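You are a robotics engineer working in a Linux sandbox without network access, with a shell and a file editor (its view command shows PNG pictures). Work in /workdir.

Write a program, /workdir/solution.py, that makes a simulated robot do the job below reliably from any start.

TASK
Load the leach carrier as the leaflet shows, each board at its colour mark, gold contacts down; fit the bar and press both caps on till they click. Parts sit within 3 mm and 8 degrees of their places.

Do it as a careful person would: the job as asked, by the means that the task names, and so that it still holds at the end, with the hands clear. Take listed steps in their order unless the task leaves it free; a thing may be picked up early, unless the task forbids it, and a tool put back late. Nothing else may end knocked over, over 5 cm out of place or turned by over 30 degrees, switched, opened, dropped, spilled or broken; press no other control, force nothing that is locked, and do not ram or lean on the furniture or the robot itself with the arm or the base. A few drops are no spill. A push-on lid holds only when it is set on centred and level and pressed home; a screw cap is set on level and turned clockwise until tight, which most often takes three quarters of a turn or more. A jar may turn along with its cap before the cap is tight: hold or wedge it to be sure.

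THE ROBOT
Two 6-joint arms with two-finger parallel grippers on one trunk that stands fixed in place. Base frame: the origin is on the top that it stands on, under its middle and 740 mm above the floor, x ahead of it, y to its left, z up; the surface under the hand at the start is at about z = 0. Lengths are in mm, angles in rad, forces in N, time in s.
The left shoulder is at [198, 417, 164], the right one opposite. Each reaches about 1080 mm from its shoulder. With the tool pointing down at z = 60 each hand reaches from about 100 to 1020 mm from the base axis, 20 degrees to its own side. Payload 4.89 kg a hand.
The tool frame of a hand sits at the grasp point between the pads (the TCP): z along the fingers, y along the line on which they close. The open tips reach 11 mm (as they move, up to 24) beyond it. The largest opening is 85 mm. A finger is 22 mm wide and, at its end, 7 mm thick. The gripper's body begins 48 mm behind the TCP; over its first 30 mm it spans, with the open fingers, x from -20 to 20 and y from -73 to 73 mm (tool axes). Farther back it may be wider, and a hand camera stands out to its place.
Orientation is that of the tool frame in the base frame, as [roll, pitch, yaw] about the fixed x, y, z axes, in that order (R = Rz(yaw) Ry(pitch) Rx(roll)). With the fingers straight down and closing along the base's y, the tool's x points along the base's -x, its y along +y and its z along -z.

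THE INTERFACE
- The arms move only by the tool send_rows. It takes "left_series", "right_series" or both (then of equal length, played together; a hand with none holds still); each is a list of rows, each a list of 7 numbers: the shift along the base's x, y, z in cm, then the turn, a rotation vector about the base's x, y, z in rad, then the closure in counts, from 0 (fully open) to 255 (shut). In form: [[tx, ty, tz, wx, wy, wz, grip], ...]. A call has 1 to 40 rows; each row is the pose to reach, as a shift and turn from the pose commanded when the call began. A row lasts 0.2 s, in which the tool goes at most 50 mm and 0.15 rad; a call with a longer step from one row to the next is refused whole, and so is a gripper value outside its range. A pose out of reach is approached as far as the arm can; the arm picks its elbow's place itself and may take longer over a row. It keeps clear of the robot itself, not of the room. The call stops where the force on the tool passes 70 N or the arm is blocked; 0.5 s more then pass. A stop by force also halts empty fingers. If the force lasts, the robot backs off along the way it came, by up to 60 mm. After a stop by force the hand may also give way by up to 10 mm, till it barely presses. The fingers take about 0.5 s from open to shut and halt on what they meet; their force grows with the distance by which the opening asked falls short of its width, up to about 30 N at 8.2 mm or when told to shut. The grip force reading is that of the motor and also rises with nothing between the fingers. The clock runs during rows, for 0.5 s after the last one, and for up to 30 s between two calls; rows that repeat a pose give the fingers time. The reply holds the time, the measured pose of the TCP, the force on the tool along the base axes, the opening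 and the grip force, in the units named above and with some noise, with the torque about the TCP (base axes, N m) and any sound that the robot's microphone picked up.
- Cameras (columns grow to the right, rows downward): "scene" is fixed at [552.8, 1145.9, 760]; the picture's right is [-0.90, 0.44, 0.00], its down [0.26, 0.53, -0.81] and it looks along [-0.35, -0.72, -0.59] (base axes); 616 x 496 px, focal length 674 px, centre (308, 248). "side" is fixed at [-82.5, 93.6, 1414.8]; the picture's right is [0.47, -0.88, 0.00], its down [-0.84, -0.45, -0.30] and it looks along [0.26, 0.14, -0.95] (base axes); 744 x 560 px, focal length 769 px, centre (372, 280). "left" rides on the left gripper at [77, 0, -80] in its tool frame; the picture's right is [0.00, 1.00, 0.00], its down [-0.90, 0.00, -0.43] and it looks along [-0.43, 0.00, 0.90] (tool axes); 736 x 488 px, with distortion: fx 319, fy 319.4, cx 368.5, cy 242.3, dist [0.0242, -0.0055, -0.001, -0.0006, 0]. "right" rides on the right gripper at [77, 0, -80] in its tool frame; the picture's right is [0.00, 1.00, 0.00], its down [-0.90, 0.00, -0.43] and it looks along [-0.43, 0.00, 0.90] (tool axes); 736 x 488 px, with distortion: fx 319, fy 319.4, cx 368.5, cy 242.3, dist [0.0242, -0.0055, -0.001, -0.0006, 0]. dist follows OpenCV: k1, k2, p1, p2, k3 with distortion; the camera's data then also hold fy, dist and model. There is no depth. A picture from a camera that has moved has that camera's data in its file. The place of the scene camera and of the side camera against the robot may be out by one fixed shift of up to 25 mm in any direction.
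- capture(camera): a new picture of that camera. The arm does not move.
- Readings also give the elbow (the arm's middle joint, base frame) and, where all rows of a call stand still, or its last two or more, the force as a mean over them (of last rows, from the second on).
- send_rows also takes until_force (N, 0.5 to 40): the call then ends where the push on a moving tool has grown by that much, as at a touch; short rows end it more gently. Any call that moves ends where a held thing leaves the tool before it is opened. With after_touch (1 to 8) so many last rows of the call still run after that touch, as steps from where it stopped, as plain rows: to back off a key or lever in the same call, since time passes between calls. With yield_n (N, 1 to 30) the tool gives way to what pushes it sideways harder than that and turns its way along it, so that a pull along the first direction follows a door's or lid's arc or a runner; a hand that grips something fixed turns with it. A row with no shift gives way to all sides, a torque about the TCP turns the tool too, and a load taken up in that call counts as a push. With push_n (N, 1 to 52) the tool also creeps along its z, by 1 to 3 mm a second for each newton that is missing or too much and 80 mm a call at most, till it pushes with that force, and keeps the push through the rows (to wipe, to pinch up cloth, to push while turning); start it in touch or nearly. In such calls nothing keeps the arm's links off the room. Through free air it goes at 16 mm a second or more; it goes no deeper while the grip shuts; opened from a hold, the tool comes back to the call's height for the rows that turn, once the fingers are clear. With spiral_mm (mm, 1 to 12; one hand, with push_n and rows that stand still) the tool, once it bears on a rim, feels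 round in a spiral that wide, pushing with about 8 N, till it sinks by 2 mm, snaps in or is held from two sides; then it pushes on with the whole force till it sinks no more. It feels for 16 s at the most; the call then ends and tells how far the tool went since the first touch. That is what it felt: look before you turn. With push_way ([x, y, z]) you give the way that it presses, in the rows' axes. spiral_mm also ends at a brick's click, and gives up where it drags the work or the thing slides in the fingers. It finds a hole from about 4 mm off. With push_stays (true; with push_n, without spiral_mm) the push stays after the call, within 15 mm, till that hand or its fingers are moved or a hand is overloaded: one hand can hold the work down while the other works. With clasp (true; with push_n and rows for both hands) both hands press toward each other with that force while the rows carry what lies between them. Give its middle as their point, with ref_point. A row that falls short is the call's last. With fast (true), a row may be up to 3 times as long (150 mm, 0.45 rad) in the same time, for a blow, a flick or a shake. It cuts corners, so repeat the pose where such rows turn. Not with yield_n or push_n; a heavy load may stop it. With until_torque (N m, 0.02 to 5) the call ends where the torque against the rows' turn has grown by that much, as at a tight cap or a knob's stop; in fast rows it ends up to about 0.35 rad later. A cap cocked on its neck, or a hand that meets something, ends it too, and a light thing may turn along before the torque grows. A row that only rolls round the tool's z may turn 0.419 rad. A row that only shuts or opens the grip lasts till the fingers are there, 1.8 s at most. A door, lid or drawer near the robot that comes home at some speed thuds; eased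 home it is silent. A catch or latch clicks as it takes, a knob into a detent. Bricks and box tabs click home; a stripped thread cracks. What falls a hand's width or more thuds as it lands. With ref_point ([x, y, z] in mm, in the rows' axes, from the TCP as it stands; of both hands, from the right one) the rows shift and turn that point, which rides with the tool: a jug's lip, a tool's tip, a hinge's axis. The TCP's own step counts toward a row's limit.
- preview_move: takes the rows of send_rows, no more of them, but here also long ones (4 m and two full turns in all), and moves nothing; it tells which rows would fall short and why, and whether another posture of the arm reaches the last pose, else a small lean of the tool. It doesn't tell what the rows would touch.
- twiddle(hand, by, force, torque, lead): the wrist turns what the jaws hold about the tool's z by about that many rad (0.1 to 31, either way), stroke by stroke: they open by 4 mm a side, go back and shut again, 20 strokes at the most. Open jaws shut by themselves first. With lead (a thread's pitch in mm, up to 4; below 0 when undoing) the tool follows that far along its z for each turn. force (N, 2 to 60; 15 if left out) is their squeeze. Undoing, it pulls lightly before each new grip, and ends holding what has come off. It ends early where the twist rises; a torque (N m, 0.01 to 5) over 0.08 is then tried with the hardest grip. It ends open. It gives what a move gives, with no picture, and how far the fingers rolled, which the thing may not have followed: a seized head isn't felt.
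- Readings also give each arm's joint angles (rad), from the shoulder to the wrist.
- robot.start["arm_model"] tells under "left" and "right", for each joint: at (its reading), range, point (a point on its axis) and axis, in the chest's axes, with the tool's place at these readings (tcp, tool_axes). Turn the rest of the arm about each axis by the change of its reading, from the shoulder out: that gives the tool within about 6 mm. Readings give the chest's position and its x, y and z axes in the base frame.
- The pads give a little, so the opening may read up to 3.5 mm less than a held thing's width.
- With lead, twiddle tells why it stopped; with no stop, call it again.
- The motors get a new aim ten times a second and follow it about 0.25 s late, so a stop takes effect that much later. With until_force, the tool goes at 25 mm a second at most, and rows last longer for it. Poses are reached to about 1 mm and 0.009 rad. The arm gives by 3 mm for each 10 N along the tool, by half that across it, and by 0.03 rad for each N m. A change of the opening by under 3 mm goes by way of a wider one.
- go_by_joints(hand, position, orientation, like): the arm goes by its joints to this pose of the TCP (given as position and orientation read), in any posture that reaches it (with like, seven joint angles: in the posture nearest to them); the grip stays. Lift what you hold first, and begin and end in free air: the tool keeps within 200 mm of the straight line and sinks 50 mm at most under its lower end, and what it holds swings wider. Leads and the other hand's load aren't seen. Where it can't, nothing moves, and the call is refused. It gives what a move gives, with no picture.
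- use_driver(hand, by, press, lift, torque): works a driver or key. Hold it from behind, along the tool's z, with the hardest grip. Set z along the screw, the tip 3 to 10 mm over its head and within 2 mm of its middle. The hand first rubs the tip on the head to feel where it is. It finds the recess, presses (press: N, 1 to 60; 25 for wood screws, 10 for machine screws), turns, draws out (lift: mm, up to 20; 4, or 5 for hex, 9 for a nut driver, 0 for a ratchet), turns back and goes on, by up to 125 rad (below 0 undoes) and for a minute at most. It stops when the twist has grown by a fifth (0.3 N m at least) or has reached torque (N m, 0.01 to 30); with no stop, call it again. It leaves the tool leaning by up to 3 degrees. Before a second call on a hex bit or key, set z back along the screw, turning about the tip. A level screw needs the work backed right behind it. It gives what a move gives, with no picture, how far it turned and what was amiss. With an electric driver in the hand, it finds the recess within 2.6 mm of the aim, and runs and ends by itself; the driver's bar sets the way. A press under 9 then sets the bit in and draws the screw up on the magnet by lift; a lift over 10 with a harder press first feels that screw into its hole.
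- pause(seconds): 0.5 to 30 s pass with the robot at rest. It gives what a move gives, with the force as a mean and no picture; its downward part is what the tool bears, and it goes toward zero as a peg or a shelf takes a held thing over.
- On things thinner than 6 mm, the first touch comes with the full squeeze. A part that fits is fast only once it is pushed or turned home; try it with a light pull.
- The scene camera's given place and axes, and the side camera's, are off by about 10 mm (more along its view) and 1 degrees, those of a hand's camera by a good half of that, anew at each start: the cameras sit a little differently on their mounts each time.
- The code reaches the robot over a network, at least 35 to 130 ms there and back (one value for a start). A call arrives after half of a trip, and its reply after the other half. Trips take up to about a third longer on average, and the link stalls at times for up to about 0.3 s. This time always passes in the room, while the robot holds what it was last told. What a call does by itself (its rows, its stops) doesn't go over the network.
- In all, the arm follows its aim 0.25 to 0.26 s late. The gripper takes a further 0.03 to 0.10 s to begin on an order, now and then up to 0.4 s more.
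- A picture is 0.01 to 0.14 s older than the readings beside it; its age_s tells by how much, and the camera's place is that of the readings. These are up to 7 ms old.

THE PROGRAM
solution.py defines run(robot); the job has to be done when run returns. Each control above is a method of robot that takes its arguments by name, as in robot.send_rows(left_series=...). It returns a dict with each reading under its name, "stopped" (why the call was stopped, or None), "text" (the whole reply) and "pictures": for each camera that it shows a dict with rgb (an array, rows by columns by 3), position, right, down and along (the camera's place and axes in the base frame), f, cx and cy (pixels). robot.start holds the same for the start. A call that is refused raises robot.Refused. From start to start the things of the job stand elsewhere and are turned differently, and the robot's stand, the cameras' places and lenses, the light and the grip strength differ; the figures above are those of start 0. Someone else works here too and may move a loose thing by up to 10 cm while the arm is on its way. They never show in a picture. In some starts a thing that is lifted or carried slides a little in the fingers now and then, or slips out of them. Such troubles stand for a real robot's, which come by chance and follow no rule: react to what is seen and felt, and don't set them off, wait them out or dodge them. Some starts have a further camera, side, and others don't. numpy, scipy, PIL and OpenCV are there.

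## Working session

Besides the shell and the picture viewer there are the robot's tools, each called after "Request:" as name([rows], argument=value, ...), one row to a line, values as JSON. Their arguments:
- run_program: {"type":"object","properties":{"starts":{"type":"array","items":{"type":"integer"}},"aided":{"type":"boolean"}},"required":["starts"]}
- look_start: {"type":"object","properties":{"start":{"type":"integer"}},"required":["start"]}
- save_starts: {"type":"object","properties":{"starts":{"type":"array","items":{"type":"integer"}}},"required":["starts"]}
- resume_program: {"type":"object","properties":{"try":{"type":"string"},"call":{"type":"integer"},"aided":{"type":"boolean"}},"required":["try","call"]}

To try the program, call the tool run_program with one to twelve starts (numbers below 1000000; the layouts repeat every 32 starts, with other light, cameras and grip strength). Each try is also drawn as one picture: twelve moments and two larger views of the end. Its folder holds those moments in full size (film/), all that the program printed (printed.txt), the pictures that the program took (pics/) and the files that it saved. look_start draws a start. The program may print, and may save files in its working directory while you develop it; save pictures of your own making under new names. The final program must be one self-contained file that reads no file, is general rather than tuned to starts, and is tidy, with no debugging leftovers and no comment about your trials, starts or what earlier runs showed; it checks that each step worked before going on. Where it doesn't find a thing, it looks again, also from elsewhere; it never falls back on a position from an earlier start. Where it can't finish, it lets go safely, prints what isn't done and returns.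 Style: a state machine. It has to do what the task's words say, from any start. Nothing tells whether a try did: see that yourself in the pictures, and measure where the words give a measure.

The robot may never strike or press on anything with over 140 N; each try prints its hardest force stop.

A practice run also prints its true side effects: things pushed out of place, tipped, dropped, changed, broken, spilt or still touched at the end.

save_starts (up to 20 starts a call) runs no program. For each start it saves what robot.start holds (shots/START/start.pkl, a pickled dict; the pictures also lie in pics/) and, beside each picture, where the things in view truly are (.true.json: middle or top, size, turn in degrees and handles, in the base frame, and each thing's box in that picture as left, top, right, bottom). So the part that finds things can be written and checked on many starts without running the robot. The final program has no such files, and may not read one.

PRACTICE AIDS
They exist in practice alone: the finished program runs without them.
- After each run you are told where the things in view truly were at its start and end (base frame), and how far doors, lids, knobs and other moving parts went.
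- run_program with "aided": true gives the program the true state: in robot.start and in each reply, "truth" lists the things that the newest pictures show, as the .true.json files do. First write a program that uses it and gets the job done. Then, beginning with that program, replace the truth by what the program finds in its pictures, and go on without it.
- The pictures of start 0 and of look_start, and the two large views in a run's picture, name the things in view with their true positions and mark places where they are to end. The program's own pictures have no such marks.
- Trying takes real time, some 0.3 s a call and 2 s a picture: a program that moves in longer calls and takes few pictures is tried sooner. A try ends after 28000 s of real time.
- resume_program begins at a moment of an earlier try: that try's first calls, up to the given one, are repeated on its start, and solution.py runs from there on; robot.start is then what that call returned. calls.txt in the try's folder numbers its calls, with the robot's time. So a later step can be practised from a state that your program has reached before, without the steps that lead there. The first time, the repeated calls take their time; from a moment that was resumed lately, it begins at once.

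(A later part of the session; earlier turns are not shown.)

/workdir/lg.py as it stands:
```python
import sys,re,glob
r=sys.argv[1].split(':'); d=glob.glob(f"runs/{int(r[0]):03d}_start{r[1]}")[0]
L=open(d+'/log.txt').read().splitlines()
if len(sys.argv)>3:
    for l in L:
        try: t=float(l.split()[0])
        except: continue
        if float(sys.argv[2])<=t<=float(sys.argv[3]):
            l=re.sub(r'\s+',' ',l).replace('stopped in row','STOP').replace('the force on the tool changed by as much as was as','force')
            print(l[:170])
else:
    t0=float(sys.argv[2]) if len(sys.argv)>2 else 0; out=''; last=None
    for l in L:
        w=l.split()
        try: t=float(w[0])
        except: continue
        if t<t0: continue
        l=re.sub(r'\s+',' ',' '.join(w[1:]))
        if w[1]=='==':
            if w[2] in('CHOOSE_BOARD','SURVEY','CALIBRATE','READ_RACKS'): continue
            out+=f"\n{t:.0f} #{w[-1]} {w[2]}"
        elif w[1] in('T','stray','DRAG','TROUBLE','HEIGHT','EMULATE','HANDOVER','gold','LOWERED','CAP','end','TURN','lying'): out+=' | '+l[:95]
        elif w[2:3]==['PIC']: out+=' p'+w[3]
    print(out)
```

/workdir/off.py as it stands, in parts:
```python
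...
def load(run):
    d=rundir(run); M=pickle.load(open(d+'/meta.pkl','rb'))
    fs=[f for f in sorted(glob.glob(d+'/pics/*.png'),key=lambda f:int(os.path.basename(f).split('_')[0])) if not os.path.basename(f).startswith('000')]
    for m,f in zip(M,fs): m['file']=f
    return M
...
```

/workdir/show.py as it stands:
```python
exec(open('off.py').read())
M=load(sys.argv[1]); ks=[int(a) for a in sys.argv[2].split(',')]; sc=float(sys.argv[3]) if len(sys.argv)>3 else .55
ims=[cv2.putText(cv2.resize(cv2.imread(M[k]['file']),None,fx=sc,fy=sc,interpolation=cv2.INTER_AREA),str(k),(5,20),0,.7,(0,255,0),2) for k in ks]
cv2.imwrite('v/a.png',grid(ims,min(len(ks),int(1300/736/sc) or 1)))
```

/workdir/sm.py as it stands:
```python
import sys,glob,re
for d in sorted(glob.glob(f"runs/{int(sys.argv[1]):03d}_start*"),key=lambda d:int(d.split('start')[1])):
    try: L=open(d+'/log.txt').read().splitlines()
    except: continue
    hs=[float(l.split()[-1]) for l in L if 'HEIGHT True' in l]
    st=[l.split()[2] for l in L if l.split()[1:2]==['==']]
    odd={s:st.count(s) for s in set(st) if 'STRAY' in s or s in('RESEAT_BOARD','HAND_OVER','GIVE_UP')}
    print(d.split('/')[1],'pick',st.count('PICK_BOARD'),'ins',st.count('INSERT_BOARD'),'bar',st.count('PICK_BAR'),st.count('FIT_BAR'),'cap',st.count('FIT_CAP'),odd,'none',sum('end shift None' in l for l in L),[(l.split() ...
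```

Request:
run_program(starts=[32,33,35,36,37,39,40,41,42,45,46,47], aided=true)

```text
start 32: the program ran to its end; ended at 747 s after 400 calls; force stops 0; side effects: none; picture: runs/030_start32/film.png
truly, at the start (base frame, mm): leach carrier middle [199.0, 185.0, 29.0], turned -162.0 degrees; green desktop board middle [285.0, 467.0, 23.0], turned 1.0 degrees; green desktop board middle [286.0, 379.0, 23.0], turned 1.0 degrees; green desktop board middle [311.0, 7.0, 23.0], turned 1.0 degrees; yellow divider middle [285.0, 401.0, 23.0], turned 1.0 degrees; blue laptop board middle [249.0, 445.0, 23.0], turned 1.0 degrees; blue laptop board middle [321.0, 446.0, 23.0], turned 1.0 degrees; blue laptop board middle [275.0, 28.0, 23.0], turned 1.0 degrees; blue laptop board middle [347.0, 30.0, 23.0], turned 1.0 degrees; blue laptop board middle [277.0, -60.0, 23.0], turned 1.0 degrees; blue laptop board middle [349.0, -58.0, 23.0], turned 1.0 degrees; yellow divider middle [312.0, -15.0, 23.0], turned 1.0 degrees; red desktop board middle [285.0, 489.0, 23.0], turned 1.0 degrees; red desktop board middle [285.0, 423.0, 23.0], turned 1.0 degrees; red desktop board middle [312.0, -37.0, 23.0], turned 1.0 degrees; grey clamp bar middle [398.0, 241.0, 24.0], turned -88.0 degrees
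truly, at the end (base frame, mm): leach carrier middle [199.0, 185.0, 29.0], turned -162.0 degrees; green desktop board middle [285.0, 467.0, 23.0], turned 1.0 degrees; green desktop board middle [286.0, 379.0, 23.0], turned 1.0 degrees; green desktop board middle [311.0, 7.0, 23.0], turned 1.0 degrees; yellow divider middle [285.0, 401.0, 23.0], turned 1.0 degrees; blue laptop board middle [249.0, 445.0, 23.0], turned 1.0 degrees; blue laptop board middle [321.0, 446.0, 23.0], turned 1.0 degrees; blue laptop board middle [275.0, 28.0, 23.0], turned 1.0 degrees; blue laptop board middle [347.0, 30.0, 23.0], turned 1.0 degrees; blue laptop board middle [277.0, -60.0, 23.0], turned 1.0 degrees; blue laptop board middle [349.0, -58.0, 23.0], turned 1.0 degrees; yellow divider middle [312.0, -15.0, 23.0], turned 1.0 degrees; red desktop board middle [285.0, 489.0, 23.0], turned 1.0 degrees; red desktop board middle [285.0, 423.0, 23.0], turned 1.0 degrees; red desktop board middle [312.0, -37.0, 23.0], turned 1.0 degrees; grey clamp bar middle [398.0, 241.0, 24.0], turned -88.0 degrees
CALIBRATE: the carrier's colour marks cannot be read
CALIBRATE: the carrier's colour marks cannot be read
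CALIBRATE: the carrier's colour marks cannot be read
CALIBRATE: the carrier's colour marks cannot be read
CALIBRATE: the carrier's colour marks cannot be read
CALIBRATE: the carrier's colour marks cannot be read
CALIBRATE: the carrier's colour marks cannot be read
CALIBRATE: the carrier's colour marks cannot be read
CALIBRATE: the carrier's colour marks cannot be read
CALIBRATE: the carrier's colour marks cannot be read
CALIBRATE: the carrier's colour marks cannot be read
CALIBRATE: the carrier's colour marks cannot be read
Not done: 2 yellow board(s), 3 green board(s), 6 blue board(s), 3 red board(s), the bar, a cap, a cap
calls 400 pics 108 real 529

start 33: the program ran to its end; ended at 684 s after 509 calls; force stops 0; side effects: none; picture: runs/030_start33/film.png
truly, at the start (base frame, mm): leach carrier middle [328.0, 133.0, 29.0], turned -89.0 degrees; green desktop board middle [331.0, 401.0, 23.0], turned 1.0 degrees; green desktop board middle [333.0, 313.0, 23.0], turned 1.0 degrees; green desktop board middle [283.0, -88.0, 23.0], turned -11.0 degrees; yellow divider middle [332.0, 335.0, 23.0], turned 1.0 degrees; blue laptop board middle [295.0, 378.0, 23.0], turned 1.0 degrees; blue laptop board middle [367.0, 380.0, 23.0], turned 1.0 degrees; blue laptop board middle [252.0, -60.0, 23.0], turned -11.0 degrees; blue laptop board middle [323.0, -73.0, 23.0], turned -11.0 degrees; blue laptop board middle [236.0, -147.0, 23.0], turned -11.0 degrees; blue laptop board middle [306.0, -160.0, 23.0], turned -11.0 degrees; yellow divider middle [279.0, -110.0, 23.0], turned -11.0 degrees; red desktop board middle [330.0, 423.0, 23.0], turned 1.0 degrees; red desktop board middle [332.0, 357.0, 23.0], turned 1.0 degrees; red desktop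 board middle [275.0, -132.0, 23.0], turned -11.0 degrees; grey clamp bar middle [460.0, 123.0, 24.0], turned -84.0 degrees
truly, at the end (base frame, mm): leach carrier middle [327.0, 133.0, 29.0], turned -89.0 degrees; green desktop board middle [325.0, 214.0, 23.0], turned 1.0 degrees; green desktop board middle [327.0, 193.0, 23.0], turned 1.0 degrees; green desktop board middle [325.0, 233.0, 23.0], turned 1.0 degrees; yellow divider middle [326.0, 173.0, 23.0], turned 1.0 degrees; blue laptop board middle [363.0, 135.0, 23.0], turned 1.0 degrees; blue laptop board middle [362.0, 154.0, 23.0], turned 1.0 degrees; blue laptop board middle [363.0, 114.0, 23.0], turned 1.0 degrees; blue laptop board middle [291.0, 153.0, 23.0], turned 1.0 degrees; blue laptop board middle [291.0, 113.0, 23.0], turned 1.0 degrees; blue laptop board middle [292.0, 133.0, 23.0], turned 1.0 degrees; yellow divider middle [327.0, 93.0, 23.0], turned 1.0 degrees; red desktop board middle [328.0, 75.0, 23.0], turned 1.0 degrees; red desktop board middle [327.0, 53.0, 23.0], turned 1.0 degrees; red desktop board middle [329.0, 33.0, 23.0], turned 1.0 degrees; grey clamp bar middle [327.0, 133.0, 63.0], turned -89.0 degrees
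PICK_BOARD: a part slipped out of the fingers
The carrier is loaded and closed.
calls 509 pics 70 real 521

start 35: the program ran to its end; ended at 723 s after 480 calls; force stops 0; side effects: none; picture: runs/030_start35/film.png
truly, at the start (base frame, mm): leach carrier middle [320.0, 120.0, 29.0], turned -80.0 degrees; green desktop board middle [301.0, 421.0, 23.0], turned 0.0 degrees; green desktop board middle [301.0, 333.0, 23.0], turned 0.0 degrees; green desktop board middle [334.0, -86.0, 23.0], turned 2.0 degrees; yellow divider middle [301.0, 355.0, 23.0], turned 0.0 degrees; blue laptop board middle [265.0, 399.0, 23.0], turned 0.0 degrees; blue laptop board middle [337.0, 399.0, 23.0], turned 0.0 degrees; blue laptop board middle [297.0, -65.0, 23.0], turned 2.0 degrees; blue laptop board middle [369.0, -63.0, 23.0], turned 2.0 degrees; blue laptop board middle [299.0, -153.0, 23.0], turned 2.0 degrees; blue laptop board middle [371.0, -151.0, 23.0], turned 2.0 degrees; yellow divider middle [334.0, -108.0, 23.0], turned 2.0 degrees; red desktop board middle [301.0, 443.0, 23.0], turned 0.0 degrees; red desktop board middle [301.0, 377.0, 23.0], turned 0.0 degrees; red desktop board middle [335.0, -130.0, 23.0], turned 2.0 degrees; grey clamp bar middle [496.0, 86.0, 24.0], turned -92.0 degrees
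truly, at the end (base frame, mm): leach carrier middle [320.0, 120.0, 29.0], turned -79.0 degrees; green desktop board middle [305.0, 198.0, 23.0], turned 11.0 degrees; green desktop board middle [308.0, 178.0, 23.0], turned -170.0 degrees; green desktop board middle [302.0, 218.0, 23.0], turned 11.0 degrees; yellow divider middle [328.0, 80.0, 23.0], turned -169.0 degrees; blue laptop board middle [281.0, 132.0, 23.0], turned 11.0 degrees; blue laptop board middle [352.0, 147.0, 23.0], turned 11.0 degrees; blue laptop board middle [355.0, 126.0, 23.0], turned 11.0 degrees; blue laptop board middle [359.0, 105.0, 23.0], turned 11.0 degrees; blue laptop board middle [284.0, 113.0, 23.0], turned 11.0 degrees; blue laptop board middle [289.0, 94.0, 23.0], turned 11.0 degrees; yellow divider middle [313.0, 159.0, 23.0], turned 11.0 degrees; red desktop board middle [331.0, 60.0, 23.0], turned 11.0 degrees; red desktop board middle [335.0, 41.0, 23.0], turned 11.0 degrees; red desktop board middle [339.0, 21.0, 23.0], turned 11.0 degrees; grey clamp bar middle [321.0, 120.0, 63.0], turned -79.0 degrees
The carrier is loaded and closed.
calls 480 pics 66 real 540

start 36: the program ran to its end; ended at 737 s after 673 calls; force stops 0; side effects: none; picture: runs/030_start36/film.png
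truly, at the start (base frame, mm): leach carrier middle [340.0, 139.0, 29.0], turned 88.0 degrees; green desktop board middle [385.0, 424.0, 23.0], turned -5.0 degrees; green desktop board middle [377.0, 337.0, 23.0], turned -5.0 degrees; green desktop board middle [344.0, -96.0, 23.0], turned 2.0 degrees; yellow divider middle [379.0, 359.0, 23.0], turned -5.0 degrees; blue laptop board middle [347.0, 405.0, 23.0], turned -5.0 degrees; blue laptop board middle [419.0, 399.0, 23.0], turned -5.0 degrees; blue laptop board middle [308.0, -75.0, 23.0], turned 2.0 degrees; blue laptop board middle [380.0, -73.0, 23.0], turned 2.0 degrees; blue laptop board middle [310.0, -163.0, 23.0], turned 2.0 degrees; blue laptop board middle [382.0, -161.0, 23.0], turned 2.0 degrees; yellow divider middle [345.0, -118.0, 23.0], turned 2.0 degrees; red desktop board middle [386.0, 446.0, 23.0], turned -5.0 degrees; red desktop board middle [381.0, 381.0, 23.0], turned -5.0 degrees; red desktop board middle [345.0, -140.0, 23.0], turned 2.0 degrees; grey clamp bar middle [471.0, 136.0, 24.0], turned -93.0 degrees
truly, at the end (base frame, mm): leach carrier middle [340.0, 139.0, 29.0], turned 88.0 degrees; green desktop board middle [337.0, 60.0, 23.0], turned 178.0 degrees; green desktop board middle [337.0, 79.0, 23.0], turned 178.0 degrees; green desktop board middle [336.0, 39.0, 23.0], turned 178.0 degrees; yellow divider middle [340.0, 179.0, 23.0], turned -2.0 degrees; blue laptop board middle [376.0, 158.0, 23.0], turned 178.0 degrees; blue laptop board middle [303.0, 120.0, 23.0], turned 178.0 degrees; blue laptop board middle [304.0, 160.0, 23.0], turned 178.0 degrees; blue laptop board middle [375.0, 137.0, 23.0], turned 178.0 degrees; blue laptop board middle [304.0, 140.0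, 23.0], turned 178.0 degrees; blue laptop board middle [374.0, 118.0, 23.0], turned 178.0 degrees; yellow divider middle [338.0, 99.0, 23.0], turned 178.0 degrees; red desktop board middle [342.0, 219.0, 23.0], turned 178.0 degrees; red desktop board middle [342.0, 199.0, 23.0], turned 178.0 degrees; red desktop board middle [343.0, 239.0, 23.0], turned 178.0 degrees; grey clamp bar middle [339.0, 139.0, 63.0], turned -92.0 degrees
PICK_CAP: the fingers missed a part
PICK_CAP: no hand reaches a part
PICK_CAP: no hand reaches a part
PICK_CAP: no hand reaches a part
PICK_CAP: no hand reaches a part
PICK_CAP: no hand reaches a part
PICK_CAP: no hand reaches a part
PICK_CAP: no hand reaches a part
PICK_CAP: no hand reaches a part
PICK_CAP: no hand reaches a part
PICK_CAP: no hand reaches a part
PICK_CAP: no hand reaches a part
Not done: a cap, a cap
calls 673 pics 73 real 590

start 37: the program ran to its end; ended at 739 s after 499 calls; force stops 0; side effects: none; picture: runs/030_start37/film.png
truly, at the start (base frame, mm): leach carrier middle [193.0, 133.0, 29.0], turned -176.0 degrees; green desktop board middle [389.0, 363.0, 23.0], turned -25.0 degrees; green desktop board middle [352.0, 284.0, 23.0], turned -25.0 degrees; green desktop board middle [355.0, -33.0, 23.0], turned -5.0 degrees; yellow divider middle [361.0, 304.0, 23.0], turned -25.0 degrees; blue laptop board middle [347.0, 359.0, 23.0], turned -25.0 degrees; blue laptop board middle [412.0, 328.0, 23.0], turned -25.0 degrees; blue laptop board middle [321.0, -8.0, 23.0], turned -5.0 degrees; blue laptop board middle [393.0, -14.0, 23.0], turned -5.0 degrees; blue laptop board middle [314.0, -96.0, 23.0], turned -5.0 degrees; blue laptop board middle [386.0, -102.0, 23.0], turned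 -5.0 degrees; yellow divider middle [353.0, -55.0, 23.0], turned -5.0 degrees; red desktop board middle [398.0, 383.0, 23.0], turned -25.0 degrees; red desktop board middle [370.0, 323.0, 23.0], turned -25.0 degrees; red desktop board middle [352.0, -77.0, 23.0], turned -5.0 degrees; grey clamp bar middle [492.0, 59.0, 24.0], turned 82.0 degrees
truly, at the end (base frame, mm): leach carrier middle [193.0, 133.0, 29.0], turned -176.0 degrees; green desktop board middle [253.0, 138.0, 23.0], turned -86.0 degrees; green desktop board middle [272.0, 138.0, 23.0], turned 94.0 degrees; green desktop board middle [292.0, 141.0, 23.0], turned -86.0 degrees; yellow divider middle [233.0, 135.0, 23.0], turned 94.0 degrees; blue laptop board middle [176.0, 96.0, 23.0], turned -86.0 degrees; blue laptop board middle [194.0, 96.0, 23.0], turned -86.0 degrees; blue laptop board middle [171.0, 168.0, 23.0], turned -86.0 degrees; blue laptop board middle [216.0, 98.0, 23.0], turned -86.0 degrees; blue laptop board middle [210.0, 171.0, 23.0], turned -86.0 degrees; blue laptop board middle [191.0, 169.0, 23.0], turned -86.0 degrees; yellow divider middle [153.0, 131.0, 23.0], turned 94.0 degrees; red desktop board middle [113.0, 128.0, 23.0], turned -86.0 degrees; red desktop board middle [133.0, 129.0, 23.0], turned -86.0 degrees; red desktop board middle [93.0, 126.0, 23.0], turned -86.0 degrees; grey clamp bar middle [193.0, 133.0, 63.0], turned -176.0 degrees
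PICK_BOARD: the fingers met something on their way to a part
FIT_BAR: a part does not go over its pin
The carrier is loaded and closed.
calls 499 pics 68 real 573

start 39: the program ran to its end; ended at 729 s after 511 calls; force stops 0; side effects: none; picture: runs/030_start39/film.png
truly, at the start (base frame, mm): leach carrier middle [252.0, 116.0, 29.0], turned -64.0 degrees; green desktop board middle [363.0, 439.0, 23.0], turned 4.0 degrees; green desktop board middle [369.0, 352.0, 23.0], turned 4.0 degrees; green desktop board middle [357.0, -125.0, 23.0], turned 20.0 degrees; yellow divider middle [368.0, 373.0, 23.0], turned 4.0 degrees; blue laptop board middle [329.0, 415.0, 23.0], turned 4.0 degrees; blue laptop board middle [401.0, 420.0, 23.0], turned 4.0 degrees; blue laptop board middle [315.0, -116.0, 23.0], turned 20.0 degrees; blue laptop board middle [383.0, -92.0, 23.0], turned 20.0 degrees; blue laptop board middle [345.0, -199.0, 23.0], turned 20.0 degrees; blue laptop board middle [413.0, -175.0, 23.0], turned 20.0 degrees; yellow divider middle [364.0, -146.0, 23.0], turned 20.0 degrees; red desktop board middle [362.0, 461.0, 23.0], turned 4.0 degrees; red desktop board middle [366.0, 395.0, 23.0], turned 4.0 degrees; red desktop board middle [372.0, -166.0, 23.0], turned 20.0 degrees; grey clamp bar middle [437.0, 166.0, 24.0], turned -86.0 degrees
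truly, at the end (base frame, mm): leach carrier middle [252.0, 117.0, 29.0], turned -64.0 degrees; green desktop board middle [217.0, 189.0, 23.0], turned 26.0 degrees; green desktop board middle [225.0, 170.0, 23.0], turned 26.0 degrees; green desktop board middle [208.0, 206.0, 23.0], turned 26.0 degrees; yellow divider middle [235.0, 152.0, 23.0], turned 26.0 degrees; blue laptop board middle [285.0, 132.0, 23.0], turned 26.0 degrees; blue laptop board middle [275.0, 150.0, 23.0], turned 26.0 degrees; blue laptop board middle [219.0, 100.0, 28.0], turned 26.0 degrees; blue laptop board middle [293.0, 114.0, 23.0], turned 26.0 degrees; blue laptop board middle [228.0, 82.0, 23.0], turned 26.0 degrees; blue laptop board middle [210.0, 119.0, 23.0], turned 26.0 degrees; yellow divider middle [271.0, 81.0, 23.0], turned 26.0 degrees; red desktop board middle [278.0, 62.0, 23.0], turned 26.0 degrees; red desktop board middle [288.0, 45.0, 23.0], turned 26.0 degrees; red desktop board middle [297.0, 27.0, 23.0], turned 26.0 degrees; grey clamp bar middle [253.0, 116.0, 63.0], turned -64.0 degrees
The carrier is loaded and closed.
calls 511 pics 70 real 557

start 40: the program ran to its end; ended at 770 s after 507 calls; force stops 0; side effects: none; picture: runs/030_start40/film.png
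truly, at the start (base frame, mm): leach carrier middle [251.0, 147.0, 29.0], turned 153.0 degrees; green desktop board middle [250.0, 423.0, 23.0], turned -11.0 degrees; green desktop board middle [233.0, 337.0, 23.0], turned -11.0 degrees; green desktop board middle [235.0, -87.0, 23.0], turned -22.0 degrees; yellow divider middle [237.0, 359.0, 23.0], turned -11.0 degrees; blue laptop board middle [210.0, 409.0, 23.0], turned -11.0 degrees; blue laptop board middle [281.0, 395.0, 23.0], turned -11.0 degrees; blue laptop board middle [209.0, -53.0, 23.0], turned -22.0 degrees; blue laptop board middle [276.0, -80.0, 23.0], turned -22.0 degrees; blue laptop board middle [176.0, -134.0, 23.0], turned -22.0 degrees; blue laptop board middle [243.0, -162.0, 23.0], turned -22.0 degrees; yellow divider middle [226.0, -107.0, 23.0], turned -22.0 degrees; red desktop board middle [254.0, 445.0, 23.0], turned -11.0 degrees; red desktop board middle [241.0, 380.0, 23.0], turned -11.0 degrees; red desktop board middle [218.0, -128.0, 23.0], turned -22.0 degrees; grey clamp bar middle [483.0, 68.0, 24.0], turned -87.0 degrees
truly, at the end (base frame, mm): leach carrier middle [251.0, 147.0, 29.0], turned 153.0 degrees; green desktop board middle [304.0, 121.0, 23.0], turned -117.0 degrees; green desktop board middle [321.0, 111.0, 23.0], turned -117.0 degrees; green desktop board middle [341.0, 102.0, 23.0], turned -117.0 degrees; yellow divider middle [287.0, 130.0, 23.0], turned 63.0 degrees; blue laptop board middle [217.0, 124.0, 23.0], turned -117.0 degrees; blue laptop board middle [249.0, 190.0, 23.0], turned -117.0 degrees; blue laptop board middle [235.0, 116.0, 23.0], turned -117.0 degrees; blue laptop board middle [268.0, 180.0, 23.0], turned -117.0 degrees; blue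 laptop board middle [253.0, 106.0, 23.0], turned -117.0 degrees; blue laptop board middle [286.0, 171.0, 23.0], turned -117.0 degrees; yellow divider middle [217.0, 166.0, 23.0], turned 63.0 degrees; red desktop board middle [199.0, 175.0, 23.0], turned -117.0 degrees; red desktop board middle [179.0, 183.0, 23.0], turned -117.0 degrees; red desktop board middle [162.0, 193.0, 23.0], turned -117.0 degrees; grey clamp bar middle [251.0, 147.0, 63.0], turned -27.0 degrees
The carrier is loaded and closed.
calls 507 pics 66 real 589

start 41: the program ran to its end; ended at 945 s after 613 calls; force stops 0; side effects: none; picture: runs/030_start41/film.png
truly, at the start (base frame, mm): leach carrier middle [276.0, 138.0, 29.0], turned 22.0 degrees; green desktop board middle [305.0, 445.0, 23.0], turned -2.0 degrees; green desktop board middle [302.0, 357.0, 23.0], turned -2.0 degrees; green desktop board middle [267.0, -45.0, 23.0], turned 1.0 degrees; yellow divider middle [303.0, 379.0, 23.0], turned -2.0 degrees; blue laptop board middle [268.0, 424.0, 23.0], turned -2.0 degrees; blue laptop board middle [340.0, 422.0, 23.0], turned -2.0 degrees; blue laptop board middle [230.0, -23.0, 23.0], turned 1.0 degrees; blue laptop board middle [302.0, -22.0, 23.0], turned 1.0 degrees; blue laptop board middle [232.0, -111.0, 23.0], turned 1.0 degrees; blue laptop board middle [304.0, -110.0, 23.0], turned 1.0 degrees; yellow divider middle [267.0, -67.0, 23.0], turned 1.0 degrees; red desktop board middle [306.0, 467.0, 23.0], turned -2.0 degrees; red desktop board middle [304.0, 401.0, 23.0], turned -2.0 degrees; red desktop board middle [267.0, -89.0, 23.0], turned 1.0 degrees; grey clamp bar middle [493.0, 100.0, 24.0], turned -95.0 degrees
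truly, at the end (base frame, mm): leach carrier middle [276.0, 139.0, 29.0], turned 22.0 degrees; green desktop board middle [182.0, 100.0, 23.0], turned 112.0 degrees; green desktop board middle [202.0, 108.0, 23.0], turned -68.0 degrees; green desktop board middle [220.0, 117.0, 23.0], turned 112.0 degrees; yellow divider middle [238.0, 123.0, 23.0], turned -68.0 degrees; blue laptop board middle [270.0, 98.0, 23.0], turned 112.0 degrees; blue laptop board middle [280.0, 180.0, 23.0], turned 112.0 degrees; blue laptop board middle [308.0, 113.0, 23.0], turned 112.0 degrees; blue laptop board middle [289.0, 106.0, 23.0], turned 112.0 degrees; blue laptop board middle [262.0, 172.0, 23.0], turned 112.0 degrees; blue laptop board middle [242.0, 165.0, 23.0], turned 112.0 degrees; yellow divider middle [313.0, 153.0, 23.0], turned 112.0 degrees; red desktop board middle [350.0, 169.0, 23.0], turned 112.0 degrees; red desktop board middle [331.0, 161.0, 23.0], turned 112.0 degrees; red desktop board middle [369.0, 176.0, 23.0], turned 112.0 degrees; grey clamp bar middle [276.0, 139.0, 63.0], turned 22.0 degrees
RESEAT_BOARD: a board is not in its slot
FIT_BAR: a part does not go over its pin
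FIT_BAR: a part does not go over its pin
The carrier is loaded and closed.
calls 613 pics 74 real 686

start 42: the program ran to its end; ended at 964 s after 620 calls; force stops 0; side effects: none; picture: runs/030_start42/film.png
truly, at the start (base frame, mm): leach carrier middle [267.0, 119.0, 29.0], turned 133.0 degrees; green desktop board middle [314.0, 404.0, 23.0], turned -2.0 degrees; green desktop board middle [311.0, 316.0, 23.0], turned -2.0 degrees; green desktop board middle [338.0, -95.0, 23.0], turned -2.0 degrees; yellow divider middle [312.0, 338.0, 23.0], turned -2.0 degrees; blue laptop board middle [277.0, 383.0, 23.0], turned -2.0 degrees; blue laptop board middle [349.0, 381.0, 23.0], turned -2.0 degrees; blue laptop board middle [303.0, -71.0, 23.0], turned -2.0 degrees; blue laptop board middle [375.0, -74.0, 23.0], turned -2.0 degrees; blue laptop board middle [299.0, -159.0, 23.0], turned -2.0 degrees; blue laptop board middle [371.0, -162.0, 23.0], turned -2.0 degrees; yellow divider middle [337.0, -117.0, 23.0], turned -2.0 degrees; red desktop board middle [315.0, 426.0, 23.0], turned -2.0 degrees; red desktop board middle [312.0, 360.0, 23.0], turned -2.0 degrees; red desktop board middle [336.0, -139.0, 23.0], turned -2.0 degrees; grey clamp bar middle [477.0, 152.0, 24.0], turned -85.0 degrees
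truly, at the end (base frame, mm): leach carrier middle [266.0, 119.0, 29.0], turned 133.0 degrees; green desktop board middle [322.0, 60.0, 23.0], turned -137.0 degrees; green desktop board middle [308.0, 75.0, 23.0], turned 43.0 degrees; green desktop board middle [334.0, 45.0, 23.0], turned -137.0 degrees; yellow divider middle [238.0, 147.0, 23.0], turned 43.0 degrees; blue laptop board middle [308.0, 128.0, 23.0], turned -137.0 degrees; blue laptop board middle [254.0, 80.0, 23.0], turned -137.0 degrees; blue laptop board middle [240.0, 94.0, 23.0], turned -137.0 degrees; blue laptop board middle [293.0, 144.0, 23.0], turned -137.0 degrees; blue laptop board middle [227.0, 108.0, 23.0], turned -137.0 degrees; blue laptop board middle [279.0, 158.0, 23.0], turned -137.0 degrees; yellow divider middle [294.0, 90.0, 23.0], turned -137.0 degrees; red desktop board middle [224.0, 162.0, 23.0], turned -137.0 degrees; red desktop board middle [211.0, 176.0, 23.0], turned -137.0 degrees; red desktop board middle [198.0, 191.0, 23.0], turned -137.0 degrees; grey clamp bar middle [266.0, 119.0, 63.0], turned -47.0 degrees
PICK_BOARD: a part slipped out of the fingers
PICK_BOARD: a part slipped out of the fingers
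FIT_CAP: a part does not go over its pin
The carrier is loaded and closed.
calls 620 pics 75 real 721

start 45: the program ran to its end; ended at 735 s after 578 calls; force stops 0; side effects: none; picture: runs/030_start45/film.png
truly, at the start (base frame, mm): leach carrier middle [227.0, 79.0, 29.0], turned -166.0 degrees; green desktop board middle [326.0, 387.0, 23.0], turned -26.0 degrees; green desktop board middle [288.0, 309.0, 23.0], turned -26.0 degrees; green desktop board middle [321.0, -116.0, 23.0], turned 1.0 degrees; yellow divider middle [297.0, 328.0, 23.0], turned -26.0 degrees; blue laptop board middle [284.0, 384.0, 23.0], turned -26.0 degrees; blue laptop board middle [349.0, 352.0, 23.0], turned -26.0 degrees; blue laptop board middle [284.0, -95.0, 23.0], turned 1.0 degrees; blue laptop board middle [356.0, -94.0, 23.0], turned 1.0 degrees; blue laptop board middle [286.0, -183.0, 23.0], turned 1.0 degrees; blue laptop board middle [358.0, -182.0, 23.0], turned 1.0 degrees; yellow divider middle [321.0, -138.0, 23.0], turned 1.0 degrees; red desktop board middle [336.0, 407.0, 23.0], turned -26.0 degrees; red desktop board middle [307.0, 348.0, 23.0], turned -26.0 degrees; red desktop board middle [322.0, -160.0, 23.0], turned 1.0 degrees; grey clamp bar middle [453.0, 105.0, 24.0], turned -93.0 degrees
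truly, at the end (base frame, mm): leach carrier middle [227.0, 79.0, 29.0], turned -166.0 degrees; green desktop board middle [326.0, 387.0, 23.0], turned -26.0 degrees; green desktop board middle [288.0, 308.0, 23.0], turned -26.0 degrees; green desktop board middle [321.0, -116.0, 23.0], turned 1.0 degrees; yellow divider middle [188.0, 70.0, 23.0], turned 104.0 degrees; blue laptop board middle [284.0, 383.0, 23.0], turned -26.0 degrees; blue laptop board middle [349.0, 352.0, 23.0], turned -26.0 degrees; blue laptop board middle [284.0, -95.0, 23.0], turned 1.0 degrees; blue laptop board middle [356.0, -93.0, 23.0], turned 1.0 degrees; blue laptop board middle [286.0, -183.0, 23.0], turned 1.0 degrees; blue laptop board middle [358.0, -181.0, 23.0], turned 1.0 degrees; yellow divider middle [353.0, -3.0, 1.0], turned 9.0 degrees; red desktop board middle [336.0, 407.0, 23.0], turned -26.0 degrees; red desktop board middle [307.0, 348.0, 23.0], turned -26.0 degrees; red desktop board middle [322.0, -160.0, 23.0], turned 1.0 degrees; grey clamp bar middle [453.0, 105.0, 24.0], turned -93.0 degrees
INSERT_BOARD: a part slipped out of the fingers
HAND_OVER: the left arm fell short
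HAND_OVER: the hands cannot meet
HAND_OVER: the hands cannot meet
HAND_OVER: the hands cannot meet
HAND_OVER: the hands cannot meet
HAND_OVER: the hands cannot meet
HAND_OVER: the hands cannot meet
HAND_OVER: the hands cannot meet
HAND_OVER: the hands cannot meet
HAND_OVER: the hands cannot meet
HAND_OVER: the hands cannot meet
HAND_OVER: the hands cannot meet
Not done: 1 yellow board(s), 3 green board(s), 6 blue board(s), 3 red board(s), the bar, a cap, a cap
calls 578 pics 29 real 584

start 46: the program ran to its end; ended at 832 s after 549 calls; force stops 0; side effects: none; picture: runs/030_start46/film.png
truly, at the start (base frame, mm): leach carrier middle [222.0, 176.0, 29.0], turned 18.0 degrees; green desktop board middle [233.0, 424.0, 23.0], turned 13.0 degrees; green desktop board middle [253.0, 338.0, 23.0], turned 13.0 degrees; green desktop board middle [277.0, -71.0, 23.0], turned 8.0 degrees; yellow divider middle [248.0, 359.0, 23.0], turned 13.0 degrees; blue laptop board middle [203.0, 394.0, 23.0], turned 13.0 degrees; blue laptop board middle [273.0, 410.0, 23.0], turned 13.0 degrees; blue laptop board middle [238.0, -54.0, 23.0], turned 8.0 degrees; blue laptop board middle [309.0, -44.0, 23.0], turned 8.0 degrees; blue laptop board middle [250.0, -141.0, 23.0], turned 8.0 degrees; blue laptop board middle [321.0, -131.0, 23.0], turned 8.0 degrees; yellow divider middle [280.0, -93.0, 23.0], turned 8.0 degrees; red desktop board middle [228.0, 445.0, 23.0], turned 13.0 degrees; red desktop board middle [243.0, 381.0, 23.0], turned 13.0 degrees; red desktop board middle [283.0, -115.0, 23.0], turned 8.0 degrees; grey clamp bar middle [430.0, 145.0, 24.0], turned -88.0 degrees
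truly, at the end (base frame, mm): leach carrier middle [222.0, 176.0, 29.0], turned 18.0 degrees; green desktop board middle [164.0, 159.0, 23.0], turned 108.0 degrees; green desktop board middle [147.0, 152.0, 23.0], turned 108.0 degrees; green desktop board middle [127.0, 145.0, 23.0], turned 108.0 degrees; yellow divider middle [184.0, 165.0, 23.0], turned -72.0 degrees; blue laptop board middle [233.0, 142.0, 23.0], turned 108.0 degrees; blue laptop board middle [252.0, 147.0, 23.0], turned 108.0 degrees; blue laptop board middle [212.0, 212.0, 23.0], turned 108.0 degrees; blue laptop board middle [193.0, 204.0, 23.0], turned 108.0 degrees; blue laptop board middle [214.0, 137.0, 23.0], turned 107.0 degrees; blue laptop board middle [230.0, 216.0, 23.0], turned 108.0 degrees; yellow divider middle [260.0, 189.0, 23.0], turned 108.0 degrees; red desktop board middle [299.0, 201.0, 23.0], turned 108.0 degrees; red desktop board middle [279.0, 195.0, 23.0], turned 107.0 degrees; red desktop board middle [318.0, 206.0, 23.0], turned 108.0 degrees; grey clamp bar middle [223.0, 176.0, 63.0], turned 18.0 degrees
PICK_BOARD: a part slipped out of the fingers
The carrier is loaded and closed.
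calls 549 pics 70 real 612

start 47: the program ran to its end; ended at 764 s after 534 calls; force stops 0; side effects: none; picture: runs/030_start47/film.png
truly, at the start (base frame, mm): leach carrier middle [237.0, 116.0, 29.0], turned -79.0 degrees; green desktop board middle [256.0, 423.0, 23.0], turned -5.0 degrees; green desktop board middle [249.0, 335.0, 23.0], turned -5.0 degrees; green desktop board middle [393.0, -110.0, 23.0], turned 4.0 degrees; yellow divider middle [251.0, 357.0, 23.0], turned -5.0 degrees; blue laptop board middle [218.0, 404.0, 23.0], turned -5.0 degrees; blue laptop board middle [290.0, 398.0, 23.0], turned -5.0 degrees; blue laptop board middle [356.0, -90.0, 23.0], turned 4.0 degrees; blue laptop board middle [428.0, -85.0, 23.0], turned 4.0 degrees; blue laptop board middle [362.0, -178.0, 23.0], turned 4.0 degrees; blue laptop board middle [434.0, -173.0, 23.0], turned 4.0 degrees; yellow divider middle [395.0, -132.0, 23.0], turned 4.0 degrees; red desktop board middle [258.0, 445.0, 23.0], turned -5.0 degrees; red desktop board middle [252.0, 379.0, 23.0], turned -5.0 degrees; red desktop board middle [396.0, -154.0, 23.0], turned 4.0 degrees; grey clamp bar middle [406.0, 97.0, 24.0], turned 77.0 degrees
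truly, at the end (base frame, mm): leach carrier middle [236.0, 116.0, 29.0], turned -80.0 degrees; green desktop board middle [222.0, 193.0, 23.0], turned 10.0 degrees; green desktop board middle [226.0, 175.0, 23.0], turned 10.0 degrees; green desktop board middle [219.0, 214.0, 23.0], turned 10.0 degrees; yellow divider middle [244.0, 76.0, 23.0], turned -170.0 degrees; blue laptop board middle [201.0, 109.0, 23.0], turned 10.0 degrees; blue laptop board middle [197.0, 128.0, 23.0], turned 10.0 degrees; blue laptop board middle [269.0, 142.0, 23.0], turned 10.0 degrees; blue laptop board middle [275.0, 103.0, 23.0], turned 10.0 degrees; blue laptop board middle [205.0, 89.0, 23.0], turned 11.0 degrees; blue laptop board middle [271.0, 122.0, 23.0], turned 10.0 degrees; yellow divider middle [229.0, 155.0, 23.0], turned 10.0 degrees; red desktop board middle [247.0, 56.0, 23.0], turned 10.0 degrees; red desktop board middle [251.0, 37.0, 23.0], turned 10.0 degrees; red desktop board middle [255.0, 17.0, 23.0], turned 11.0 degrees; grey clamp bar middle [236.0, 116.0, 63.0], turned 100.0 degrees
PICK_BOARD: a part slipped out of the fingers
PICK_CAP: the fingers missed a part
The carrier is loaded and closed.
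calls 534 pics 72 real 581
```

```bash
cd /workdir
python3 sm.py 30 | cut -c1-260; python3 lg.py 30:39 | grep -n "RESEAT\|STRAY" 
```

```text
030_start32 pick 0 ins 0 bar 0 0 cap 0 {} none 0 [('64.2', 'CALIBRATE Trouble("the carrier\'s colour marks cannot be read'), ('126.0', 'CALIBRATE Trouble("the carrier\'s colour marks cannot be read'), ('187.5', 'CALIBRATE Trouble("the carrier\'s colour marks c
030_start33 pick 14 ins 14 bar 1 1 cap 2 {'FIND_STRAY': 1, 'PINCH_STRAY': 1, 'RESEAT_BOARD': 2} none 0 [('106.4', "PICK_BOARD Dropped('a part slipped out of the fingers')")]
030_start35 pick 14 ins 14 bar 1 1 cap 2 {'RESEAT_BOARD': 1} none 0 []
030_start36 pick 14 ins 14 bar 1 1 cap 0 {'RESEAT_BOARD': 1} none 0 [('689.1', "PICK_CAP Trouble('the fingers missed a part')"), ('698.0', "PICK_CAP Trouble('no hand reaches a part')"), ('701.5', "PICK_CAP Trouble('no hand reaches a part')"), ('705.0', "PICK_C
030_start37 pick 15 ins 14 bar 1 2 cap 2 {} none 0 [('532.5', "PICK_BOARD Trouble('the fingers met something on their way t"), ('630.4', "FIT_BAR Trouble('a part does not go over its pin')")]
030_start39 pick 16 ins 14 bar 1 1 cap 2 {} none 0 []
030_start40 pick 14 ins 14 bar 1 1 cap 2 {'RESEAT_BOARD': 3} none 0 []
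030_start41 pick 14 ins 15 bar 1 3 cap 2 {'FIND_STRAY': 1, 'PINCH_STRAY': 1, 'RESEAT_BOARD': 3} none 0 [('459.9', "RESEAT_BOARD Trouble('a board is not in its slot')"), ('779.5', "FIT_BAR Trouble('a part does not go over its pin')"), ('840.7', "FIT_BAR Trouble
030_start42 pick 15 ins 14 bar 1 1 cap 3 {'FIND_STRAY': 2, 'PINCH_STRAY': 1, 'RESEAT_BOARD': 6} none 0 [('212.3', "PICK_BOARD Dropped('a part slipped out of the fingers')"), ('617.7', "PICK_BOARD Dropped('a part slipped out of the fingers')"), ('936.2', "FIT_C
030_start45 pick 2 ins 2 bar 0 0 cap 0 {'FIND_STRAY': 3, 'LIFT_STRAY': 1, 'HAND_OVER': 13, 'DRAG_STRAY': 1} none 0 [('149.3', "INSERT_BOARD Dropped('a part slipped out of the fingers')"), ('252.5', "HAND_OVER Trouble('the left arm fell short')"), ('307.0', "HA
030_start46 pick 15 ins 14 bar 1 1 cap 2 {'FIND_STRAY': 1, 'RESEAT_BOARD': 3} none 0 [('573.4', "PICK_BOARD Dropped('a part slipped out of the fingers')")]
030_start47 pick 14 ins 14 bar 1 1 cap 2 {'FIND_STRAY': 1, 'PINCH_STRAY': 1, 'RESEAT_BOARD': 1} none 0 [('526.0', "PICK_BOARD Dropped('a part slipped out of the fingers')"), ('718.9', "PICK_CAP Trouble('the fingers missed a part')")]
```

```bash
cd /workdir; python3 - <<'E'
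import pickle
M=pickle.load(open('runs/030_start39/meta.pkl','rb'))
last=None
for m in M:
    for q in m['truth']:
        if 'blue' in q['name'] and abs(q['centre'][0]-219)<8 and abs(q['centre'][1]-100)<8:
            s=(q['centre'],q['tilt'],q['foot_top_z'])
            if s!=last: print(m['k'],m['call'],m['by'][1],s)
            last=s
E
python3 lg.py 30:39 330 | cut -c1-110 | head -30
```

```text
47 317 insert_board ([219.0, 99.0, 28.0], 6, [10.0, 47.0])
48 327 pick_board ([220.0, 98.0, 28.0], 10, [8.0, 47.0])
51 351 pick_board ([219.0, 100.0, 28.0], 8, [8.0, 47.0])
63 446 fit_bar ([219.0, 99.0, 27.0], 8, [8.0, 47.0])
64 455 views ([219.0, 100.0, 28.0], 8, [8.0, 47.0])
 p36
333 #232 CHECK_BOARD | HEIGHT True -0.22
341 #238 PICK_BOARD p37
353 #246 INSERT_BOARD p38 | end shift -1.899999999999686 p39
366 #257 CHECK_BOARD | HEIGHT True -0.14
374 #263 PICK_BOARD p40
386 #271 INSERT_BOARD p41 | end shift -1.699999999999683 p42
400 #282 CHECK_BOARD | HEIGHT True 0.08
408 #288 PICK_BOARD p43 p44
413 #296 PICK_BOARD p45
426 #304 INSERT_BOARD p46 | end shift -4.899999999999729 p47
444 #318 CHECK_BOARD | HEIGHT True -0.29
451 #324 PICK_BOARD p48
464 #332 INSERT_BOARD p49 | end shift -5.299999999999734 p50
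476 #342 CHECK_BOARD | HEIGHT True -0.1
484 #348 PICK_BOARD p51
496 #356 INSERT_BOARD p52 | end shift -1.4999999999996732 p53
508 #365 CHECK_BOARD | HEIGHT True -0.13
516 #371 PICK_BOARD p54
528 #379 INSERT_BOARD p55 | end shift -1.7999999999996845 p56
544 #391 CHECK_BOARD | HEIGHT True -0.23
552 #397 PICK_BOARD p57
564 #405 INSERT_BOARD p58 | end shift -6.799999999999756 p59
574 #414 CHECK_BOARD | HEIGHT True -0.02
582 #418 PICK_BAR p60 p61
604 #432 FIT_BAR p62 | LOWERED 0.0 [ 0.57 -0.67 0.1 ] False p63
625 #447 CHECK_BAR | HEIGHT True 0.18
632 #452 PICK_CAP p64 p65
653 #464 FIT_CAP p66 | LOWERED 0.0 [0.24 1.39 1.4 ] False | CAP [0.94 1.69 0. ] True
668 #474 PRESS_CAP | HEIGHT True 3.3
```

```bash
cd /workdir; python3 lg.py 30:39 413 452 | cut -c1-165; python3 show.py 30:39 45,46,47 0.58
```

```text
 413.4 #293 mv l 6 [382.6, -139.4, 130.8] F [-0.2, 0.8, -0.6] [0.0, 0.01, -0.03] gap 85.3 0.1 
 413.4 #294 PIC 44 left ['views', 'relocate']
 413.4 lines 2.13 [ 361.3 -140.6] -69.0
 413.4 == CHOOSE_BOARD after call 294
 413.4 PLAN left blue [ 312. -112.] -> 0.0 -35.9 cost 0.2 grasp [0. 0. 8.] -0.0
 413.4 == PICK_BOARD after call 296
 416.4 #298 mv l 6 [311.2, -111.5, 105.5] F [0.2, 0.4, 0.2] [0.01, 0.03, 0.01] gap 29.8 0.1 
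 416.4 #299 PIC 45 left ['pick_board', 'run']
 416.4 top edge 1.0 [0.2 0.2]
 416.4 top end 4.0
 418.1 #300 mv l 4 [309.4, -116.1, 65.3] F [0.3, 0.2, 0.2] [0.0, 0.0, 0.02] gap 6.0 0.0 
 419.6 #301 mv l 4 [308.3, -114.1, 66.7] F [-0.6, -0.3, 0.0] [-0.01, -0.05, -0.01] gap 6.0 0.0 
 419.6 settled 2 [-0.18 -0. -0.3 ] [-1.6 -4. -0.1]
 422.4 #302 mv l 11 [309.2, -113.1, 47.5] F [-0.3, -0.9, 0.2] [-0.04, 0.02, -0.01] gap 6.0 0.2 {'until_force': 6.0} 
 423.8 #303 mv l 3 [309.3, -113.3, 47.6] F [0.5, -0.3, -0.6] [-0.02, 0.01, -0.04] gap 1.9 33.5 
 425.5 #304 mv l 5 [306.9, -112.4, 113.9] F [0.1, 0.0, -0.5] [0.02, 0.02, 0.0] gap 1.9 33.7 
 425.5 INHAND blue [-4 0 25] 0 z 74.0
 425.5 == INSERT_BOARD after call 304
 427.7 #306 mv l 7 [257.8, 39.4, 110.7] F [0.0, 0.2, -0.6] [0.06, 0.01, -0.03] gap 1.9 34.1 
 427.7 INHAND blue [-4 0 25] 1 z 71.0
 427.7 #307 PIC 46 left ['insert_board', 'run']
 427.7 fit [251.65 115.94] -63.41 [('rail', 63, 1.0), ('end', 15, 0.6), ('slot', 79, 0.96)]
 427.7 profile 48 49 49 49 49 49 49 50 50 49 50 47 25 8 6 6 5 5 5 4 4 4
 427.7 end shift -4.899999999999729
 429.7 #309 mv l 5 [214.9, 96.7, 106.9] F [-1.2, 1.4, 1.1] [0.03, 0.01, 0.01] gap 1.9 33.1 
 429.7 INHAND blue [-4 1 28] 2 z 63.0
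 433.0 #310 mv l 12 [211.8, 95.2, 59.6] F [0.2, 0.3, -0.2] [0.01, 0.01, 0.01] gap 1.9 33.6 {'until_force': 3.0} 
 433.0 INHAND blue [-4 0 28] 2 z 16.0
 434.4 #311 mv l 4 [216.0, 98.5, 58.6] F [-1.5, -1.1, 8.5] [-0.14, 0.28, 0.01] gap 1.9 33.9 
 434.4 INHAND blue [-4 0 28] 2 z 15.0
 435.9 #312 mv l 4 [216.2, 97.7, 58.4] F [-0.3, 1.8, 14.8] [-0.12, 0.42, -0.05] gap 1.9 33.5 
 435.9 INHAND blue [-4 0 27] 2 z 14.0
 437.4 #313 mv l 4 [217.3, 98.3, 56.0] F [-0.3, 0.9, 14.0] [-0.16, 0.39, -0.04] gap 1.9 34.0 
 437.4 INHAND blue [-3 0 27] 5 z 11.0
 438.8 #314 mv l 4 [217.1, 98.3, 55.7] F [2.5, 2.1, 15.4] [-0.13, 0.3, -0.02] gap 1.9 33.4 
 438.8 INHAND blue [-3 0 28] 6 z 10.0
 440.4 #315 mv l 4 [216.4, 98.4, 55.7] F [3.8, 1.0, 16.5] [-0.15, 0.3, 0.02] gap 1.9 33.4 
 440.4 INHAND blue [-4 0 28] 6 z 10.0
 441.9 #316 mv l 4 [216.3, 98.1, 55.4] F [2.8, 0.8, 15.9] [-0.16, 0.32, 0.02] gap 1.9 33.9 
 441.9 INHAND blue [-3 0 27] 6 z 10.0
 441.9 settled 6 [ 0.03 -0.11 -0.21] [-0.4 -2. -1.5]
 441.9 #317 PIC 47 left ['insert_board', 'run']
 441.9 in place (67, 1.0) 67
 444.2 #318 mv l 3 [216.1, 98.1, 55.6] F [-0.1, -0.5, 0.6] [-0.01, -0.03, 0.01] gap 4.7 0.1 
 444.2 == CHECK_BOARD after call 318
 445.9 #319 mv l 5 [215.0, 103.4, 70.0] F [0.1, 1.0, 0.2] [0.0, 0.0, 0.0] gap 4.7 0.0 
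 447.4 #320 mv l 3 [215.0, 103.4, 69.9] F [0.7, 0.0, -0.8] [-0.03, 0.01, 0.02] gap 0.0 32.2 
 449.5 #321 mv l 8 [216.3, 102.8, 61.8] F [0.5, -0.1, 1.9] [0.01, 0.02, 0.0] gap 0.0 32.3 {'until_force': 3.0} STOP 7 (left hand): forceked; the commanded pose now l
 449.5 HEIGHT True -0.29
 451.1 #322 mv l 5 [217.8, 103.1, 113.9] F [0.0, 0.6, -0.7] [0.01, -0.01, 0.01] gap 0.0 32.6 
 451.1 == CHOOSE_BOARD after call 322
 451.1 PLAN left blue [ 344. -195.] -> 20.0 -35.9 cost 0.3 grasp [0. 0. 8.] -0.0
 451.1 == PICK_BOARD after call 324
```

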